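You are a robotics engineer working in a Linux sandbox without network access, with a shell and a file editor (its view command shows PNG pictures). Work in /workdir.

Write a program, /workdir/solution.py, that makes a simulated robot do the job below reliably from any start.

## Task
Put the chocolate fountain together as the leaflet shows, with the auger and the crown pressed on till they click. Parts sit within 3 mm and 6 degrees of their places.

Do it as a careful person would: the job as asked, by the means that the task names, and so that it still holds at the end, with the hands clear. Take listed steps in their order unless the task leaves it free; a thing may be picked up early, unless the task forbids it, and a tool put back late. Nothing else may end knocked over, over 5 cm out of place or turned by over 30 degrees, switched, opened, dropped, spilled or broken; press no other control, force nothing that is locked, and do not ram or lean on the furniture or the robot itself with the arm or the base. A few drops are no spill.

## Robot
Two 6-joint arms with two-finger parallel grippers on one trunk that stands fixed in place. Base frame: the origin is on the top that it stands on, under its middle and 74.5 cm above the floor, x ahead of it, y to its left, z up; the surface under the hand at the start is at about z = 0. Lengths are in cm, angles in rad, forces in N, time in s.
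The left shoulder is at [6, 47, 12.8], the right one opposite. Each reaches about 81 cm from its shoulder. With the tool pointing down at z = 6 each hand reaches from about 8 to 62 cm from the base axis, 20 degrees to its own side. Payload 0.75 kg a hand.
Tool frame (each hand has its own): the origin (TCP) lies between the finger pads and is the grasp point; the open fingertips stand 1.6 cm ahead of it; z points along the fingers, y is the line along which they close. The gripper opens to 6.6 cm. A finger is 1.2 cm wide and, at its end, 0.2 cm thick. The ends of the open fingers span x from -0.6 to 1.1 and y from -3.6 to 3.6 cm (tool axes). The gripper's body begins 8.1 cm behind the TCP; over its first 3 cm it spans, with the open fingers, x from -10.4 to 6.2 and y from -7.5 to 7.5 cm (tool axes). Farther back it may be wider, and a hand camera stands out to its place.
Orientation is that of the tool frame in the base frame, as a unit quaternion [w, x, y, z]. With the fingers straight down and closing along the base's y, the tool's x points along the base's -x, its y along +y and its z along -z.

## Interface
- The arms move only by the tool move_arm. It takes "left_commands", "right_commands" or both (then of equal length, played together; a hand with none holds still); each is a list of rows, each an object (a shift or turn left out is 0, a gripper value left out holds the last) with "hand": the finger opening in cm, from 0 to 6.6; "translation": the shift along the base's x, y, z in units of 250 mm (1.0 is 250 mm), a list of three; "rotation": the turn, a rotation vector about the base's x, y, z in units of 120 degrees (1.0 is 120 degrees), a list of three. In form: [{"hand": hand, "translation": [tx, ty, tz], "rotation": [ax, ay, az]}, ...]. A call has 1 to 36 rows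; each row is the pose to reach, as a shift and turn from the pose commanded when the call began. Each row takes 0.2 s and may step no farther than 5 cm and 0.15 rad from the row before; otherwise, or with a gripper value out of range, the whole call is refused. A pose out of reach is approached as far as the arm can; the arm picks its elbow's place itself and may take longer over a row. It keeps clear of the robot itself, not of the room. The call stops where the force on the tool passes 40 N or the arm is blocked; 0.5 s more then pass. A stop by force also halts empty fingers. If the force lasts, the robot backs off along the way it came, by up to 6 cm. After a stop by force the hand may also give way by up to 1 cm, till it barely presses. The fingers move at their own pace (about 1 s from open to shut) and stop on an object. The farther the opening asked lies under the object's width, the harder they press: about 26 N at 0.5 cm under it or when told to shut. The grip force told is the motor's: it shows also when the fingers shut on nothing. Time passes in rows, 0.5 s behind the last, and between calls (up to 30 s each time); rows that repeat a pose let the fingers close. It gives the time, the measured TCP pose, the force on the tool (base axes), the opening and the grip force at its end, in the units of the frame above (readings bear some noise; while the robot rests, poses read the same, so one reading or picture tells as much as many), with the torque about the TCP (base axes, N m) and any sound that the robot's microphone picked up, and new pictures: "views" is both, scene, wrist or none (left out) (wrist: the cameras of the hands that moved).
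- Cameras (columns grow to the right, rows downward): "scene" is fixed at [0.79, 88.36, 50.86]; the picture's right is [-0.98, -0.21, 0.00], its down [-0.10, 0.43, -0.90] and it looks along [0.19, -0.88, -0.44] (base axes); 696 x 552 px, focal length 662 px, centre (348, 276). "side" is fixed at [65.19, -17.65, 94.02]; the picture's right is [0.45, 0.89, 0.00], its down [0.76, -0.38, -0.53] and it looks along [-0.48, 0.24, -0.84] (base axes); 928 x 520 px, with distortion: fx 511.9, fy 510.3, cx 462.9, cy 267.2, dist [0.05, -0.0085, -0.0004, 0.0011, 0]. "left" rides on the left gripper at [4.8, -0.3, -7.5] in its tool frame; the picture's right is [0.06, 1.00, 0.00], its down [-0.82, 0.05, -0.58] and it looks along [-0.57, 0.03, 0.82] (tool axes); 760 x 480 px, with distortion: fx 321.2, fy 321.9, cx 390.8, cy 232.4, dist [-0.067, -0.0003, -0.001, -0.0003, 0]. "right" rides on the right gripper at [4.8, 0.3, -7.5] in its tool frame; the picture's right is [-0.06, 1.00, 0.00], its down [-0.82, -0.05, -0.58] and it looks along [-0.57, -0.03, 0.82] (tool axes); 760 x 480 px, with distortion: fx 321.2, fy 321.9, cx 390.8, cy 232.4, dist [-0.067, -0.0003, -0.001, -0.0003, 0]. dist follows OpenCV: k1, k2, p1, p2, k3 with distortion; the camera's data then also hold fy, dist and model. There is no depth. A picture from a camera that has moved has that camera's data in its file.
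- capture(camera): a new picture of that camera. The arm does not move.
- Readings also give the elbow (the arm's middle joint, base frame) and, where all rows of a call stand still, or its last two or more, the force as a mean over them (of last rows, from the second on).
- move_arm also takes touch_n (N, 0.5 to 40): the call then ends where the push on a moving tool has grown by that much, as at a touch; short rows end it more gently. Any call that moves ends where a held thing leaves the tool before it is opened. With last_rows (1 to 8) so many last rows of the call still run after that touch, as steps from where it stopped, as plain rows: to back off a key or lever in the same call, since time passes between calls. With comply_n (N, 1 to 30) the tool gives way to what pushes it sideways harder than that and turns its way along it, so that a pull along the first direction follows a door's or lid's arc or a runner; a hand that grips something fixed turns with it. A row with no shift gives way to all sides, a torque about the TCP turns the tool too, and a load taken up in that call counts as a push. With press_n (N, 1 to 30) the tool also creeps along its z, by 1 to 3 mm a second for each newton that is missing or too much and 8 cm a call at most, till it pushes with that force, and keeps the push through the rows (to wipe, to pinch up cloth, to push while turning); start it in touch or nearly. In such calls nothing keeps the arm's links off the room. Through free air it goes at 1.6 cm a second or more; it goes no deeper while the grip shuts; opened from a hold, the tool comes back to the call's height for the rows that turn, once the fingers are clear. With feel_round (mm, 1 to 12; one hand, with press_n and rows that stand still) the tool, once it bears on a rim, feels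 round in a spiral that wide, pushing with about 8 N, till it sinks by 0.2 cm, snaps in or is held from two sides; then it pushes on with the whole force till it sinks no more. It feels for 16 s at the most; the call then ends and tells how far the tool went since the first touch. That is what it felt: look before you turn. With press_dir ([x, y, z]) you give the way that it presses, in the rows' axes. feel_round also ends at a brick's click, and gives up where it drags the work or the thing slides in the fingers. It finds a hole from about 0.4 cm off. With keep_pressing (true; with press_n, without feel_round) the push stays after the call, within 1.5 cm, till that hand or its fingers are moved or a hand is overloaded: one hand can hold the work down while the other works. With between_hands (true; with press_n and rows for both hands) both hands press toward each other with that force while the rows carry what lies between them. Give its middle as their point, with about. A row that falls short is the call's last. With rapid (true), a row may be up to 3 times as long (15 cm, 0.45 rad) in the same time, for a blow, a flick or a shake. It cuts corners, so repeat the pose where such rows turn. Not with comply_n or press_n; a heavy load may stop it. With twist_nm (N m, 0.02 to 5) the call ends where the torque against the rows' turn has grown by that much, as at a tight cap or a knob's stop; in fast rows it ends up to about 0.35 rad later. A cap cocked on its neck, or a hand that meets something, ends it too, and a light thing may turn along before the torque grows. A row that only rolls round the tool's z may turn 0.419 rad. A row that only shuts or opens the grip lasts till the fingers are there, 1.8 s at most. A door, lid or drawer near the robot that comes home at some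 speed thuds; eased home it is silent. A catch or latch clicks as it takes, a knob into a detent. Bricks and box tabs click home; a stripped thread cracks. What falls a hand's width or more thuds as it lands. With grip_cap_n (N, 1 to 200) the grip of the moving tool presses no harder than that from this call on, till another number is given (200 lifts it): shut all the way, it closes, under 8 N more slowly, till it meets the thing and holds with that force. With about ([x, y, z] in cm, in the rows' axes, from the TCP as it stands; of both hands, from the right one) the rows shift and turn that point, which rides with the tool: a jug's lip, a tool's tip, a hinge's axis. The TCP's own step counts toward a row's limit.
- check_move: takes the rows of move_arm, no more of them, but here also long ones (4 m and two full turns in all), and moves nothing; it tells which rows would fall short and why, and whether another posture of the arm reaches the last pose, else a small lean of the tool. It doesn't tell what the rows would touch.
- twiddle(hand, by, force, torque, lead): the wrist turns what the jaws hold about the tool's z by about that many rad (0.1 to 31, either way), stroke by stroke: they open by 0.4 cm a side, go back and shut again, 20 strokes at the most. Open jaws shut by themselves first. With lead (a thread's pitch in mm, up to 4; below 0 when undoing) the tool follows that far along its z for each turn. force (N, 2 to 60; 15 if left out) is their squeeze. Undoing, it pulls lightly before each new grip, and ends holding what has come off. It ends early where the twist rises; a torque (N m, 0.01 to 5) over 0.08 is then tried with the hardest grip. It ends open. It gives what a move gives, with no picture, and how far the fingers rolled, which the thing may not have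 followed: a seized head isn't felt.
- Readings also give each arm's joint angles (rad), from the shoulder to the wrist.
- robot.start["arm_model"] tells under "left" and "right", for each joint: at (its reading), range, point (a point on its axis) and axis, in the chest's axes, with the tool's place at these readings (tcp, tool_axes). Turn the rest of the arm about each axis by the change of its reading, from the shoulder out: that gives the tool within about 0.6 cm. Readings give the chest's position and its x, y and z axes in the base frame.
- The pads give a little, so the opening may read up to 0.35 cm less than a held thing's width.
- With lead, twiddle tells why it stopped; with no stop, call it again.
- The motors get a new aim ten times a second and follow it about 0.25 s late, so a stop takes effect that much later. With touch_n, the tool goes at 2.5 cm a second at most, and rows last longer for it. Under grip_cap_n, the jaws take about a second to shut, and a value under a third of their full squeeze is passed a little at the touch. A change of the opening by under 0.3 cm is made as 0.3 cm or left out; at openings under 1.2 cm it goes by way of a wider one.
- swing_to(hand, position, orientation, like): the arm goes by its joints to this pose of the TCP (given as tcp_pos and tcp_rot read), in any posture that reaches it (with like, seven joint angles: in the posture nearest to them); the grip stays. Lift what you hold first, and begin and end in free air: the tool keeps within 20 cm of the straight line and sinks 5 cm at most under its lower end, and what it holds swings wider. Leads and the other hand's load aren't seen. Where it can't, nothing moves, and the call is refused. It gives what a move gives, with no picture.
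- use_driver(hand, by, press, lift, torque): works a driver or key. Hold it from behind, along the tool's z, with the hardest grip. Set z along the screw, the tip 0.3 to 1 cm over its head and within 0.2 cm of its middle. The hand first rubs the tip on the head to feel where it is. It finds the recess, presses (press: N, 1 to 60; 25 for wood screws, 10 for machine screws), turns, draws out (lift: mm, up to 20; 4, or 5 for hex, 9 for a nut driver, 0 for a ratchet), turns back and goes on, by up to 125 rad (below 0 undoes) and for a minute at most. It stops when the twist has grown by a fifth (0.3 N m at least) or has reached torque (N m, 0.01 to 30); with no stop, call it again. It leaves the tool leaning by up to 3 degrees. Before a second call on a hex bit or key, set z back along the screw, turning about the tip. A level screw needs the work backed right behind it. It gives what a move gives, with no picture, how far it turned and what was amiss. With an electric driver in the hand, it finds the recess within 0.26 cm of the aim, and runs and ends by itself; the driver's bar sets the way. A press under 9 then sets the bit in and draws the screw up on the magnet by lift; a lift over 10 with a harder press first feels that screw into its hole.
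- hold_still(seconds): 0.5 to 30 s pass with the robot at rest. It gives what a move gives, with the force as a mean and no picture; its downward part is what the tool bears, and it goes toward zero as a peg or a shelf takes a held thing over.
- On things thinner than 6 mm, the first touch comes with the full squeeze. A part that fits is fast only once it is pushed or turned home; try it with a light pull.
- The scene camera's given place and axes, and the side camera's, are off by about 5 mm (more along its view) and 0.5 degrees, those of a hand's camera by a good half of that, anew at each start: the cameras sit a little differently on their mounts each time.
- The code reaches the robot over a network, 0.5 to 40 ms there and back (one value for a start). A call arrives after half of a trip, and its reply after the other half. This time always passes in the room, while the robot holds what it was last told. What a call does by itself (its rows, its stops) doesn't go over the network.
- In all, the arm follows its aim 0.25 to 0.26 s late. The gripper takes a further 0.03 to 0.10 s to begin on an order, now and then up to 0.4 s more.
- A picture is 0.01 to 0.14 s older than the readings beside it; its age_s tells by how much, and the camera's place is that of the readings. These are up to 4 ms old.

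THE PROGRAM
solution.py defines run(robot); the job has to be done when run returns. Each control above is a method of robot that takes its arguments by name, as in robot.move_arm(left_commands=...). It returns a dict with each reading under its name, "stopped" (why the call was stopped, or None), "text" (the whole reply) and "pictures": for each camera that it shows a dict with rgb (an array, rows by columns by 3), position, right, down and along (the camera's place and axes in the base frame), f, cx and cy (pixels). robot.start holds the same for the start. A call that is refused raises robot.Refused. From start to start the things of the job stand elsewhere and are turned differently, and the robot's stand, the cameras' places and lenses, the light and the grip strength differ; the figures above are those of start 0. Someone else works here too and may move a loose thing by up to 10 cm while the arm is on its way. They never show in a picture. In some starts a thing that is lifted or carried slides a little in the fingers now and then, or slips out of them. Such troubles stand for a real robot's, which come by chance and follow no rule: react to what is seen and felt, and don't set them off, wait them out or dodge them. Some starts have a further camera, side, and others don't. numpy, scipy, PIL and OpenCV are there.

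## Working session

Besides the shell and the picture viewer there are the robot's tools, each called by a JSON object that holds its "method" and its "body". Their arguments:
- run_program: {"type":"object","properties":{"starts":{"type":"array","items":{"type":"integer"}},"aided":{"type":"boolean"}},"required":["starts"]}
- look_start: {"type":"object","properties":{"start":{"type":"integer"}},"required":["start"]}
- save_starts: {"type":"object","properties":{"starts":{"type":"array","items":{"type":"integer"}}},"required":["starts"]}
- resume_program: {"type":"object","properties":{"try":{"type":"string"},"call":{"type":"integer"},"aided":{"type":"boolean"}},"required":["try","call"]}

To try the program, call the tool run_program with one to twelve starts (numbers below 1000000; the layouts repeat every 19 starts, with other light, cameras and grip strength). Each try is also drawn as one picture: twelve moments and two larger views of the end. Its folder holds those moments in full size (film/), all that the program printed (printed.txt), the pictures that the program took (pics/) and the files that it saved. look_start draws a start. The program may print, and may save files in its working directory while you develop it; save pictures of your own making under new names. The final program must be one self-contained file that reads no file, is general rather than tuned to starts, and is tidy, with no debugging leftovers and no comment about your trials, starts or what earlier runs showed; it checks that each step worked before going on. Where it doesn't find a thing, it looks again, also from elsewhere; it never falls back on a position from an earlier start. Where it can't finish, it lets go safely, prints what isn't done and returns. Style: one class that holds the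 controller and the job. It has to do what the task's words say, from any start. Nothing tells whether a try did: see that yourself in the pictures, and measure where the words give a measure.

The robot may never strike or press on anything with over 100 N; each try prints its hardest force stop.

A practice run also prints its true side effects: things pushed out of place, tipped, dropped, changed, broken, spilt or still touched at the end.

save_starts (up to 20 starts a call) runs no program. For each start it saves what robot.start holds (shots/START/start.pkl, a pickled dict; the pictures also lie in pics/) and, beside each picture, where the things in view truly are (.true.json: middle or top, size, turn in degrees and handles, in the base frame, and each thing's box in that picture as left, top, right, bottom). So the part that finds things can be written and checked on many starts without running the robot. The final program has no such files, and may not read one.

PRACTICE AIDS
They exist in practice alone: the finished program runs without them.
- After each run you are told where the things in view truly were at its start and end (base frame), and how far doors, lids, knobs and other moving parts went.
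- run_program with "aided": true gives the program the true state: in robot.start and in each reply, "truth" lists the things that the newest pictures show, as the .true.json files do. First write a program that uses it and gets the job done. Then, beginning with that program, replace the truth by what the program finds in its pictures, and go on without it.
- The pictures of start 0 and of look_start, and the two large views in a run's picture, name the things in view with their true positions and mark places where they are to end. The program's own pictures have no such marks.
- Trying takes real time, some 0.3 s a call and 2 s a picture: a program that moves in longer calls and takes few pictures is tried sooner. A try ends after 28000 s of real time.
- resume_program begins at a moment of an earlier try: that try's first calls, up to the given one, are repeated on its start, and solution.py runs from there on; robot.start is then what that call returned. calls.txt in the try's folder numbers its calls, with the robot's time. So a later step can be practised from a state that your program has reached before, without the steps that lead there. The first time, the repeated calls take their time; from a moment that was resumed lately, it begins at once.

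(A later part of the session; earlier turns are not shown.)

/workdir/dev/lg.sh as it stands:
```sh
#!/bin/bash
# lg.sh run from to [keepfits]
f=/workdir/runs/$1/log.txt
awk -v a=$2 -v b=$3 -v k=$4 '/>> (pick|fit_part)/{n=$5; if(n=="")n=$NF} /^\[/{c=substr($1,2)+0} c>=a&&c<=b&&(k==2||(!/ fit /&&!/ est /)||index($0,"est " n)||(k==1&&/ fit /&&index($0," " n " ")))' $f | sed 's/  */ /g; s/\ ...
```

```bash
cd /workdir/dev; ./lg.sh 008_start3 40 215 | cut -c1-170 | head -190
```

```text
[40 129.9] mv l 69 [35.74 29.38 19.96] off [-0.11 0.08 -0.24] dq [1 -2 9 -2 -4 -1] F [1 -0 1] w 6.6 0.0
[41 131.8] mv l 7 [35.74 29.46 11.73] off [-0.11 0.16 -0.09] dq [4 -3 5 -1 1 5] F [1 1 3] w 6.6 0.2
[42 131.8] est bowl [36.1 28.97 0.44] tilt [0 -0.1] ERR [0.4 -0.34 0.04] true z 0.4 tilt 0 
[43 134.3] mv l 9 [35.9 29.29 5.82] off [0.05 -0 -0.01] dq [-3 2 -6 19 4 -16] F [1 -1 4] w 6.6 0.0
[44 134.3] est bowl [36.1 28.97 0.44] tilt [-0 -0.1] ERR [0.4 -0.34 0.04] true z 0.4 tilt 0 
[45 136.0] mv l 5 [35.73 29.28 2.9 ] off [-0.12 -0.01 0.08] dq [-3 -4 -1 18 5 -19] F [1 1 5] w 6.6 0.0
[46 136.9] mv l 2 [35.79 29.2 2.74] off [-0.05 -0.11 -0.07] dq [-4 2 2 -10 -5 8] F [2 0 5] w 6.6 0.0
[47 137.8] mv l 2 [36.01 29.34 3.1 ] off [0.17 0.04 0.28] dq [3 -6 -3 5 2 3] F [0 -2 -5] w 6.6 0.0
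[48 138.7] mv l 2 [35.92 29.27 2.79] off [0.07 -0.03 -0.03] dq [-1 3 -2 -0 -3 -14] F [1 1 4] w 6.6 0.0
[49 138.7] est bowl [36.1 28.97 0.44] tilt [-0 -0.1] ERR [0.4 -0.34 0.04] true z 0.4 tilt 0 
[50 139.8] mv l 2 [35.85 29.29 2.97] off [0.01 -0.02 0.15] dq [3 -4 -2 -1 7 3] F [6 -4 -3] w 6.6 0.0
[51 141.9] mv l 6 [35.84 29.32 2.98] off [-0 -0 0.17] dq [5 -5 2 -17 6 22] F [7 -3 -1] w 4.44 22.8
[52 143.8] mv l 7 [35.89 29.37 5.77] off [0.05 0.06 -0.05] dq [4 2 0 -7 -0 5] F [1 0 -9] w 4.44 22.6
[53 143.8] est bowl [36.13 29.04 3.2 ] tilt [0.1 -0.2] ERR [0.34 -0.36 0 ] true z 3.2 tilt 0 left
[53 143.8] >> insert bowl
[54 146.7] mv l 11 [35.86 29.43 20.52] off [-0.04 0.07 -0.24] dq [-3 1 5 9 -3 -10] F [2 -0 -7] w 4.44 22.5
[55 152.2] mv l 25 [33.3 2.93 20.33] off [0.05 0.14 -0.43] dq [2 6 2 1 4 0] F [-8 10 -6] w 4.44 22.7
[56 154.2] mv l 7 [33.24 2.91 11.17] off [-0.03 0.1 -0.31] dq [4 4 4 -11 -0 17] F [1 -1 3] w 4.44 23.0
[58 154.2] est bowl [33.25 2.51 8.51] tilt [0.4 -0.5] ERR [0.06 -0.3 0.01] true z 8.4 tilt 1 left
[58 154.2] >> line_up bowl base 7.6 0 0.5
[59 155.4] mv l 2 [33.17 2.85 10.37] off [-0.11 0.06 -0.3 ] dq [0 5 -1 -2 7 7] F [1 -1 3] w 4.44 22.7
[60 156.4] mv l 2 [33.35 2.83 10.28] off [0.07 0.05 -0.4 ] dq [0 5 5 4 -10 -4] F [4 -6 -3] w 4.44 22.8
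[61 157.3] mv l 2 [33.18 2.77 10.5 ] off [-0.11 -0.02 -0.17] dq [2 2 3 -14 -0 17] F [1 -4 -7] w 4.44 22.6
[62 158.2] mv l 2 [33.27 2.9 10.68] off [-0.01 0.11 0 ] dq [1 -2 2 3 3 -4] F [1 -1 -7] w 4.44 22.5
[64 158.2] est bowl [33.43 2.55 8.1 ] tilt [0.1 -0.2] ERR [0.13 -0.25 -0.1 ] true z 8.1 tilt 0 left
[65 159.5] mv l 2 [33.44 2.57 10.52] off [0.1 -0.03 -0.16] dq [1 6 -5 1 3 3] F [-5 7 -2] w 4.44 23.0
[66 160.4] mv l 2 [33.42 2.53 10.55] off [0.08 -0.07 -0.13] dq [-1 6 -6 6 2 -2] F [5 -7 -4] w 4.44 22.7
[67 161.4] mv l 2 [33.34 2.54 10.72] off [0.01 -0.06 0.04] dq [-2 0 -1 6 -2 -5] F [7 -10 -4] w 4.44 22.1
[69 161.4] est bowl [33.47 2.12 8.19] tilt [-0.2 -0 ] ERR [0.07 -0.28 -0.01] true z 8.2 tilt 0 left
[70 162.7] mv l 2 [33.36 2.63 10.8 ] off [0.02 -0.03 0.14] dq [-2 -2 -2 8 1 -9] F [7 -10 -3] w 4.44 23.0
[72 162.7] est bowl [33.48 2.23 8.25] tilt [-0.2 0.1] ERR [0.08 -0.37 -0.05] true z 8.2 tilt 0 left
[73 165.8] mv l 11 [33.41 2.68 8.71] off [0.06 -0.01 0.25] dq [0 -5 1 2 -2 3] F [-2 2 9] w 4.44 22.7
[75 165.8] est bowl [33.49 2.35 6.2 ] tilt [-0.1 -0.2] ERR [0.09 -0.26 -0 ] true z 6.2 tilt 0 left
[75 165.8] >> release bowl
[76 168.9] mv l 6 [33.35 2.7 8.72] off [0.03 0 0.25] dq [-0 -6 2 2 -3 2] F [-2 3 -1] w 6.05 0.1
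[77 170.5] mv l 5 [33.38 2.67 11.23] off [0.03 -0.03 0.5 ] dq [-0 -9 -2 3 1 -9] F [1 0 -6] w 6.05 0.0
[78 173.2] mv l 6 [33.38 2.67 11.26] off [0.03 -0.03 0.53] dq [-0 -9 -2 2 2 -6] F [-2 3 -1] w 6.6 0.2
[80 173.2] est bowl [33.46 2.37 6.18] tilt [-0 -0.2] ERR [0.06 -0.34 -0.02] true z 6.2 tilt 0 base
[80 173.2] >> watch right
[80 173.2] >> pick tower
[81 175.8] mv l 7 [33.38 3.03 20.59] off [-0.01 0.33 0.38] dq [6 -16 13 -8 -6 8] F [0 -1 -5] w 6.6 0.0
[82 183.3] mv l 35 [17.41 38.01 22.15] off [-0 -0.04 0.11] dq [-5 -12 -2 2 -7 -8] F [5 -0 2] w 6.6 0.0
[83 183.3] est tower [17.29 37.94 -0.06] tilt [-0.1 0 ] ERR [0.47 -0.16 -0.06] true z 0.0 tilt 0 
[84 185.8] mv l 9 [17.39 38.11 15.94] off [0.05 0.02 -0.02] dq [3 -9 3 -1 -7 4] F [0 -1 3] w 6.6 0.0
[85 185.8] est tower [17.27 37.95 -0.08] tilt [-0.1 0 ] ERR [0.46 -0.15 -0.08] true z 0.0 tilt 0 
[86 187.5] mv l 5 [17.4 38.04 12.91] off [0.07 -0.05 -0.05] dq [-4 -10 4 -1 -11 -0] F [2 -1 4] w 6.6 0.1
[87 188.4] mv l 2 [17.44 38.1 12.81] off [0.12 0.01 -0.13] dq [2 10 -0 -1 -5 5] F [-4 -2 -3] w 6.6 0.1
[88 189.3] mv l 2 [17.36 38.07 13.05] off [0.04 -0.02 0.1 ] dq [-2 -10 -1 -0 -2 -3] F [0 1 -4] w 6.6 0.1
[89 189.3] est tower [17.26 37.97 -0.11] tilt [-0.1 0 ] ERR [0.45 -0.13 -0.11] true z 0.0 tilt 0 
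[90 190.4] mv l 2 [17.37 38.05 12.84] off [0.05 -0.06 -0.08] dq [-5 -2 2 -1 -8 -7] F [1 1 3] w 6.6 0.1
[91 192.7] mv l 6 [17.34 38.04 12.73] off [0.02 -0.07 -0.19] dq [-3 3 5 -2 -10 2] F [0 1 5] w 3.01 21.0
[92 194.8] mv l 8 [17.32 38.19 16.13] off [0.01 0.07 0.22] dq [7 -12 -3 -0 4 5] F [1 0 -6] w 3.01 21.0
[93 194.8] est tower [17.39 38.13 3.22] tilt [-0.8 -0.4] ERR [0.41 -0.11 -0.18] true z 3.4 tilt 1 left
[93 194.8] >> insert tower
[94 197.7] mv l 11 [17.12 38.31 31 ] off [-0.19 0.1 -0.06] dq [10 -5 7 -2 6 6] F [-3 -1 -7] w 3.01 20.5
[96 209.2] mv l 52 [33.73 2.27 30.83] off [0.41 -0.09 -0.22] dq [8 9 -4 -9 -5 12] F [-0 1 -1] w 3.01 20.8
[97 210.9] mv l 6 [33.56 2.62 24.2 ] off [0.22 0.27 0.08] dq [8 -5 5 -6 -1 10] F [8 -10 3] w 3.01 21.5
[99 210.9] est tower [33.55 2.48 11.5 ] tilt [0.2 -0 ] ERR [0.07 -0.33 -0.1 ] true z 11.6 tilt 0 left
[99 210.9] >> line_up tower bowl 2.2 0 0.5
[100 213.1] mv l 6 [33.54 2.59 21.32] off [0.14 0.11 -0.24] dq [4 5 -2 -1 6 -5] F [0 0 4] w 3.01 21.3
[101 214.0] mv l 2 [33.27 2.62 22.02] off [-0.13 0.13 0.44] dq [0 -12 6 -3 -2 -2] F [8 -10 1] w 3.01 21.0
[102 214.9] mv l 2 [33.18 2.53 21.6 ] off [-0.22 0.05 0.03] dq [-3 -3 1 1 7 -0] F [-5 7 -4] w 3.01 21.4
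[103 215.8] mv l 2 [33.38 2.36 21.56] off [-0.01 -0.12 -0.01] dq [-4 4 -7 9 5 -7] F [-5 7 -3] w 3.01 20.2
[104 216.8] mv l 2 [33.55 2.46 21.62] off [0.15 -0.03 0.05] dq [3 2 -3 -3 -1 8] F [8 -10 1] w 3.01 20.9
[106 216.8] est tower [33.61 2.3 8.95] tilt [-0.2 0.1] ERR [-0.01 -0.29 -0.05] true z 9.0 tilt 0 left
[107 218.2] mv l 2 [33.38 2.52 21.58] off [-0.01 0 -0.05] dq [0 3 -3 0 6 -4] F [6 -9 -0] w 3.01 20.7
[109 218.2] est tower [33.33 2.42 8.89] tilt [0.3 -0.3] ERR [0.07 -0.31 -0.01] true z 8.9 tilt 0 left
[110 219.6] mv l 2 [33.26 2.31 21.73] off [-0.12 -0.21 0.06] dq [-2 2 -3 -9 -1 14] F [6 -8 1] w 3.01 21.3
[111 220.6] mv l 2 [33.47 2.59 21.66] off [0.08 0.07 -0.01] dq [4 -2 4 -8 -4 9] F [7 -10 2] w 3.01 21.2
[113 220.6] est tower [33.53 2.36 8.95] tilt [-0 0.3] ERR [0.02 -0.31 -0.05] true z 8.9 tilt 1 left
[114 221.9] mv l 2 [33.43 2.64 21.45] off [0.05 0.13 -0.23] dq [2 3 1 2 4 -0] F [-6 6 -4] w 3.01 21.1
[115 222.9] mv l 2 [33.44 2.53 21.75] off [0.07 0.01 0.06] dq [1 -0 -0 -1 -1 -4] F [2 -3 -4] w 3.01 21.0
[117 222.9] est tower [33.46 2.34 9.05] tilt [0.1 0.2] ERR [0.07 -0.34 -0.05] true z 9.1 tilt 1 left
[118 226.5] mv l 13 [33.49 2.39 19.22] off [0.12 -0.13 0.32] dq [1 -5 3 -5 -16 4] F [0 -1 8] w 3.01 20.3
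[120 226.5] est tower [33.43 2.25 6.49] tilt [0.3 -0 ] ERR [0.07 -0.36 -0.01] true z 6.5 tilt 1 left
[120 226.5] >> release tower
[121 229.3] mv l 6 [33.45 2.39 19.19] off [0.11 -0.14 0.31] dq [1 -5 4 -9 -17 8] F [-1 1 -1] w 4.6 0.0
[122 231.1] mv l 6 [33.3 2.44 21.43] off [-0.14 0.04 0.24] dq [-2 -5 -1 0 5 -0] F [2 -3 -3] w 4.6 0.0
[123 234.0] mv l 6 [33.26 2.44 21.47] off [-0.18 0.04 0.28] dq [-2 -6 -1 1 6 -2] F [-1 2 -1] w 6.6 0.1
[125 234.0] est tower [33.4 2.15 6.53] tilt [0.3 1 ] ERR [0.03 -0.44 0.02] true z 6.5 tilt 0 base
[125 234.0] >> watch right
[125 234.0] >> pick auger
[126 236.0] mv l 3 [33.22 2.51 24.37] off [-0.07 0.05 0.17] dq [0 -6 5 -2 -5 4] F [0 -2 -6] w 6.6 0.0
[127 241.5] mv l 25 [22.9 21.83 28.11] off [0.13 0.23 0.09] dq [7 -9 6 -3 -7 6] F [4 -4 2] w 6.6 0.1
[128 242.8] mv l 4 [22.96 21.58 24.29] off [0.2 -0.01 -0.1 ] dq [-2 3 3 -7 -13 8] F [0 0 4] w 6.6 0.1
[129 242.8] est auger [23.04 20.81 0.43] tilt [0 -0.2] ERR [0.24 -0.21 0.03] true z 0.4 tilt 0 
[130 245.4] mv l 9 [23.17 21.79 18.22] off [0.41 0.2 -0.15] dq [7 4 0 -4 -12 11] F [1 1 4] w 6.6 0.0
[131 246.4] mv l 2 [22.75 21.69 18.52] off [-0.01 0.1 0.14] dq [1 -9 3 -0 -3 -1] F [4 -4 1] w 6.6 0.1
[132 247.4] mv l 2 [22.52 21.49 18.51] off [-0.24 -0.1 0.15] dq [-7 -6 2 -4 1 1] F [-5 1 -1] w 6.6 0.0
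[133 248.3] mv l 2 [22.73 21.56 18.34] off [-0.03 -0.03 -0.03] dq [3 3 -3 9 7 -1] F [-6 2 -1] w 6.6 0.1
[134 248.3] est auger [23.04 20.82 0.42] tilt [-0 -0.2] ERR [0.24 -0.21 0.02] true z 0.4 tilt 0 
[135 250.1] mv l 5 [22.93 21.73 15.47] off [0.18 0.14 0.1 ] dq [6 -5 -1 6 -3 -11] F [0 -1 4] w 6.6 0.0
[136 251.0] mv l 2 [22.77 21.53 15.27] off [0.02 -0.06 -0.08] dq [4 8 -2 -1 9 7] F [-0 -0 3] w 6.6 0.2
[137 251.0] est auger [23.03 20.83 0.42] tilt [-0 -0.2] ERR [0.22 -0.19 0.02] true z 0.4 tilt 0 
[138 252.1] mv l 2 [22.8 21.66 15.4 ] off [0.06 0.05 0.02] dq [1 -2 -2 10 -4 -14] F [6 -1 -2] w 6.6 0.1
[139 254.6] mv l 6 [22.83 21.67 15.48] off [0.1 0.06 0.11] dq [-1 -5 2 -12 -6 9] F [3 -2 1] w 1.17 21.8
[140 256.6] mv l 7 [22.46 21.58 18.43] off [-0.29 -0.02 0.06] dq [-5 -8 3 6 3 -2] F [-2 -2 -5] w 1.17 21.7
[141 256.6] est auger [22.67 20.78 3.37] tilt [0 -0.1] ERR [0.18 -0.13 0.07] true z 3.3 tilt 0 left
[141 256.6] >> insert auger
[142 260.1] mv l 14 [22.41 21.52 36.98] off [-0.05 -0.07 -0.25] dq [2 4 3 -9 7 13] F [-3 -0 -6] w 1.17 21.3
[143 265.2] mv l 23 [33.36 3.11 36.88] off [0.25 -0.11 -0.35] dq [2 9 -3 1 0 8] F [-6 5 -4] w 1.17 21.4
[144 266.2] mv l 2 [33.31 3.11 36 ] off [0.22 -0.12 -0.13] dq [3 9 -8 -3 5 4] F [7 -8 3] w 1.17 20.9
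[146 266.2] est auger [33.41 2.25 20.85] tilt [0.5 -0.1] ERR [-0.03 -0.37 -0.05] true z 20.9 tilt 1 left
[146 266.2] >> line_up auger tower 13.2 0 0.5
[147 267.7] mv l 3 [33.18 3.1 35.07] off [0.03 -0.19 -0.12] dq [-1 8 -8 -0 7 8] F [6 -7 4] w 1.17 21.6
[148 268.7] mv l 2 [33.15 3.3 35.29] off [-0 0 0.1] dq [0 0 -3 3 3 -7] F [7 -8 3] w 1.17 21.3
[150 268.7] est auger [33.35 2.43 20.15] tilt [0.2 0.1] ERR [-0.02 -0.35 -0.15] true z 20.2 tilt 0 left
[150 268.7] >> line_up auger tower 13.2 1.5 0.5
[151 270.4] mv l 4 [33.38 3.22 33.08] off [0.22 -0.06 -0.62] dq [2 8 9 -8 -10 7] F [0 -0 1] w 1.17 21.2
[152 271.4] mv l 2 [32.95 3.5 33.92] off [-0.19 0.21 0.21] dq [2 -8 0 5 12 2] F [2 -1 -3] w 1.17 22.0
[153 272.3] mv l 2 [33.13 3.31 34.02] off [-0.01 0.01 0.3 ] dq [-1 -5 1 -4 -8 6] F [-1 2 2] w 1.17 21.3
[154 273.2] mv l 2 [33.2 3.29 33.66] off [0.06 0 -0.05] dq [3 2 -1 -7 4 7] F [-5 3 -2] w 1.17 21.9
[156 273.2] est auger [33.42 2.5 18.55] tilt [0.2 -0.3] ERR [-0.06 -0.34 -0.05] true z 18.6 tilt 0 left
[156 273.2] >> line_up auger base 7.6 0 0.5
[157 278.0] mv l 19 [33.25 3.47 22.73] off [0.15 0.17 -0.48] dq [4 5 1 27 1 -28] F [2 -1 4] w 1.17 21.3
[158 278.9] mv l 2 [33.02 3.3 23.04] off [-0.08 -0.02 -0.14] dq [-2 1 6 -23 -2 24] F [6 -5 -2] w 1.17 21.4
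[160 278.9] est auger [33.3 2.26 7.98] tilt [-0.2 0.6] ERR [-0.03 -0.26 -0.02] true z 8.0 tilt 1 left
[161 280.5] mv l 3 [32.76 3.84 23.12] off [-0.17 0 -0.03] dq [-3 -3 6 -14 -3 13] F [6 -9 -2] w 1.17 20.9
[162 281.4] mv l 2 [32.82 3.81 23.03] off [-0.11 -0.03 -0.13] dq [-2 1 1 5 1 -7] F [-5 5 -2] w 1.17 21.6
[163 282.4] mv l 2 [32.89 3.84 23.36] off [-0.04 -0 0.21] dq [1 -3 -2 0 5 5] F [1 -4 -4] w 1.17 21.1
[165 282.4] est auger [33.38 2.48 8.33] tilt [-1 2] ERR [-0.04 -0.25 0.03] true z 8.3 tilt 3 left
[166 284.0] mv l 3 [32.8 3.89 23.11] off [-0.2 0.08 -0.05] dq [-1 -4 5 2 4 -3] F [-4 6 -1] w 1.17 21.4
[167 284.9] mv l 2 [32.88 3.76 23.02] off [-0.12 -0.05 -0.14] dq [-2 1 2 -1 -1 15] F [-4 6 -0] w 1.17 21.3
[168 285.8] mv l 2 [33.18 3.77 23.38] off [0.18 -0.04 0.21] dq [3 2 -8 9 3 -16] F [1 -3 -5] w 1.17 21.4
[169 286.8] mv l 2 [32.88 3.79 23.4 ] off [-0.12 -0.03 0.24] dq [-4 -6 3 -8 -6 3] F [7 -7 -0] w 1.17 20.8
[170 287.7] mv l 2 [33.02 3.75 22.97] off [0.02 -0.07 -0.19] dq [-2 4 2 -8 -6 12] F [-6 5 -2] w 1.17 21.5
[172 287.7] est auger [33.55 2.3 7.83] tilt [-0.8 2.2] ERR [0.05 -0.41 -0.07] true z 7.8 tilt 2 left
[173 289.3] mv l 3 [33.31 3.18 23.06] off [0.14 -0.07 -0.15] dq [0 6 -3 4 -3 -6] F [-5 5 -2] w 1.17 21.0
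[174 290.2] mv l 2 [33.12 3.11 23.22] off [-0.04 -0.15 0.03] dq [0 4 -3 -16 4 18] F [7 -8 -1] w 1.17 21.8
[175 291.2] mv l 2 [33.12 3.24 23.18] off [-0.05 -0.02 -0.02] dq [1 1 -2 -1 6 9] F [6 -6 -1] w 1.17 21.5
[177 291.2] est auger [33.31 2.41 8.07] tilt [0.3 0 ] ERR [0.05 -0.39 -0.03] true z 8.1 tilt 0 left
[178 294.2] mv l 10 [33.17 3.09 21.46] off [-0.03 -0.13 0.47] dq [-1 -3 -11 19 7 -29] F [1 -0 6] w 1.17 21.8
[180 294.2] est auger [33.34 2.26 6.36] tilt [0.2 0.1] ERR [0.07 -0.33 0.06] true z 6.3 tilt 0 left
[180 294.2] >> press auger
[181 296.2] mv l 5 [33.17 3.06 21.46] off [-0.02 -0.17 0.48] dq [-1 -3 -6 -10 1 2] F [2 -1 12] w 1.17 21.8
[183 296.2] est auger [33.4 2.3 6.4] tilt [0 -0.2] ERR [0.11 -0.32 0.1 ] true z 6.3 tilt 0 left
[184 298.3] mv l 5 [33.12 3.11 21.46] off [-0.08 -0.11 0.45] dq [-2 -5 -3 -10 1 6] F [2 -3 16] w 1.17 21.3
[186 298.3] est auger [33.38 2.63 6.42] tilt [-0.1 -1.2] ERR [0.06 -0.12 0.12] true z 6.3 tilt 0 left
[187 300.3] TEXT heard: snap
[187 300.3] mv l 5 [33.12 3.17 21.32] off [-0.07 -0.04 0.29] dq [-0 -4 -2 -3 3 1] F [4 -3 18] w 1.17 21.5
[189 300.3] est auger [33.49 2.36 6.26] tilt [-0.4 0 ] ERR [0.13 -0.33 0.06] true z 6.2 tilt 0 left
[190 303.2] mv l 9 [33.16 3.15 21.26] off [-0.04 -0.07 0.24] dq [-2 -3 -3 4 -1 -14] F [-2 3 5] w 1.17 21.5
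[190 303.2] >> release auger
[191 305.9] mv l 6 [33.16 3.14 21.26] off [-0.04 -0.08 0.24] dq [-1 -2 -3 -4 1 -5] F [-2 1 -1] w 2.76 0.0
[192 307.5] mv l 5 [32.96 3.07 23.47] off [-0.18 -0.08 0.22] dq [-4 -5 3 -11 -5 14] F [-0 -1 -5] w 2.76 0.1
[193 310.2] mv l 6 [32.96 3.07 23.5 ] off [-0.18 -0.08 0.25] dq [-5 -5 3 -13 -6 16] F [-1 1 -1] w 6.58 0.1
[195 310.2] est auger [33.38 2.17 6.28] tilt [-0.1 0.9] ERR [0.06 -0.41 0.08] true z 6.2 tilt 0 base
[195 310.2] >> watch left
[196 312.3] mv l 5 [32.87 3.08 28.91] off [-0.07 -0.01 0.18] dq [-2 -3 0 3 -3 -0] F [2 -1 -5] w 6.58 0.0
[197 317.6] mv l 24 [26.32 25.17 33.38] off [-0.17 0.04 0.02] dq [-1 -9 2 7 -3 -7] F [5 -0 4] w 6.58 0.0
[198 319.4] mv l 6 [26.55 25.18 25.86] off [0.01 0.07 -0.13] dq [3 1 2 3 1 2] F [0 -1 3] w 6.58 0.0
[198 319.4] >> pick large tier
[199 321.5] mv r 7 [26.73 -21.04 33.41] off [-0.1 -0.11 0.13] dq [-6 -4 -2 -5 10 -0] F [1 0 -4] w 6.6 0.0
[200 326.0] mv r 20 [37.75 -16.82 25.86] off [0.01 -0.03 -0.05] dq [-2 2 -1 1 4 -2] F [-5 -4 -4] w 6.6 0.1
[201 328.8] mv r 11 [37.65 -16.91 12.19] off [-0.09 -0.12 -0.08] dq [-2 -3 7 7 -0 -11] F [1 -0 4] w 6.6 0.1
[202 328.8] est large tier [37.91 -16.06 0.38] tilt [0.1 -0.3] ERR [-0.29 -0.37 -0.07] true z 0.4 tilt 0 
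[203 331.3] mv r 9 [37.58 -16.9 6.2 ] off [-0.1 -0.03 -0.04] dq [1 -2 4 3 -2 -6] F [0 -0 4] w 6.6 0.1
[204 331.3] est large tier [37.91 -16.05 0.38] tilt [0.1 -0.3] ERR [-0.29 -0.36 -0.07] true z 0.4 tilt 0 
[205 333.1] mv r 5 [37.65 -16.89 3.13] off [-0.02 -0.04 -0.11] dq [-2 3 -1 -2 4 -7] F [2 -0 3] w 6.6 0.1
[206 333.1] est large tier [37.91 -16.05 0.38] tilt [0.1 -0.4] ERR [-0.29 -0.35 -0.07] true z 0.4 tilt 0 
[207 334.2] mv r 2 [37.74 -16.85 3.29] off [0.04 -0.01 0.04] dq [-2 -0 2 16 0 -20] F [7 5 -4] w 6.6 0.0
[208 336.3] mv r 6 [37.67 -16.94 3.28] off [-0.02 -0.09 0.04] dq [-1 -3 2 -4 0 9] F [6 4 -1] w 4.78 21.2
[209 338.2] mv r 7 [37.79 -16.85 6.32] off [0.1 -0 0.09] dq [-0 -1 -1 -0 -4 -1] F [1 0 -5] w 4.78 20.7
[210 338.2] est large tier [38.03 -15.95 3.42] tilt [-0.5 -0.6] ERR [-0.29 -0.36 -0.03] true z 3.4 tilt 0 right
[210 338.2] >> insert large tier
[211 342.0] mv r 15 [37.78 -16.93 26.83] off [0.03 -0.09 0.06] dq [-4 3 -8 1 14 -5] F [2 2 -3] w 4.78 21.6
[212 346.7] mv r 21 [33.2 1.32 26.61] off [0.08 -0.01 -0.15] dq [-0 3 -2 -4 3 2] F [-4 -8 -4] w 4.78 21.2
[213 347.6] mv r 2 [33.04 1.26 25.59] off [-0.09 -0.08 -0.15] dq [-0 -2 6 3 1 -10] F [8 11 3] w 4.78 20.9
[215 347.6] est large tier [33.11 1.88 22.93] tilt [-0.5 -0.1] ERR [-0.1 -0.52 0.08] true z 22.8 tilt 0 right
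[215 347.6] >> line_up large tier tower 13.2 1.1 0.5
```

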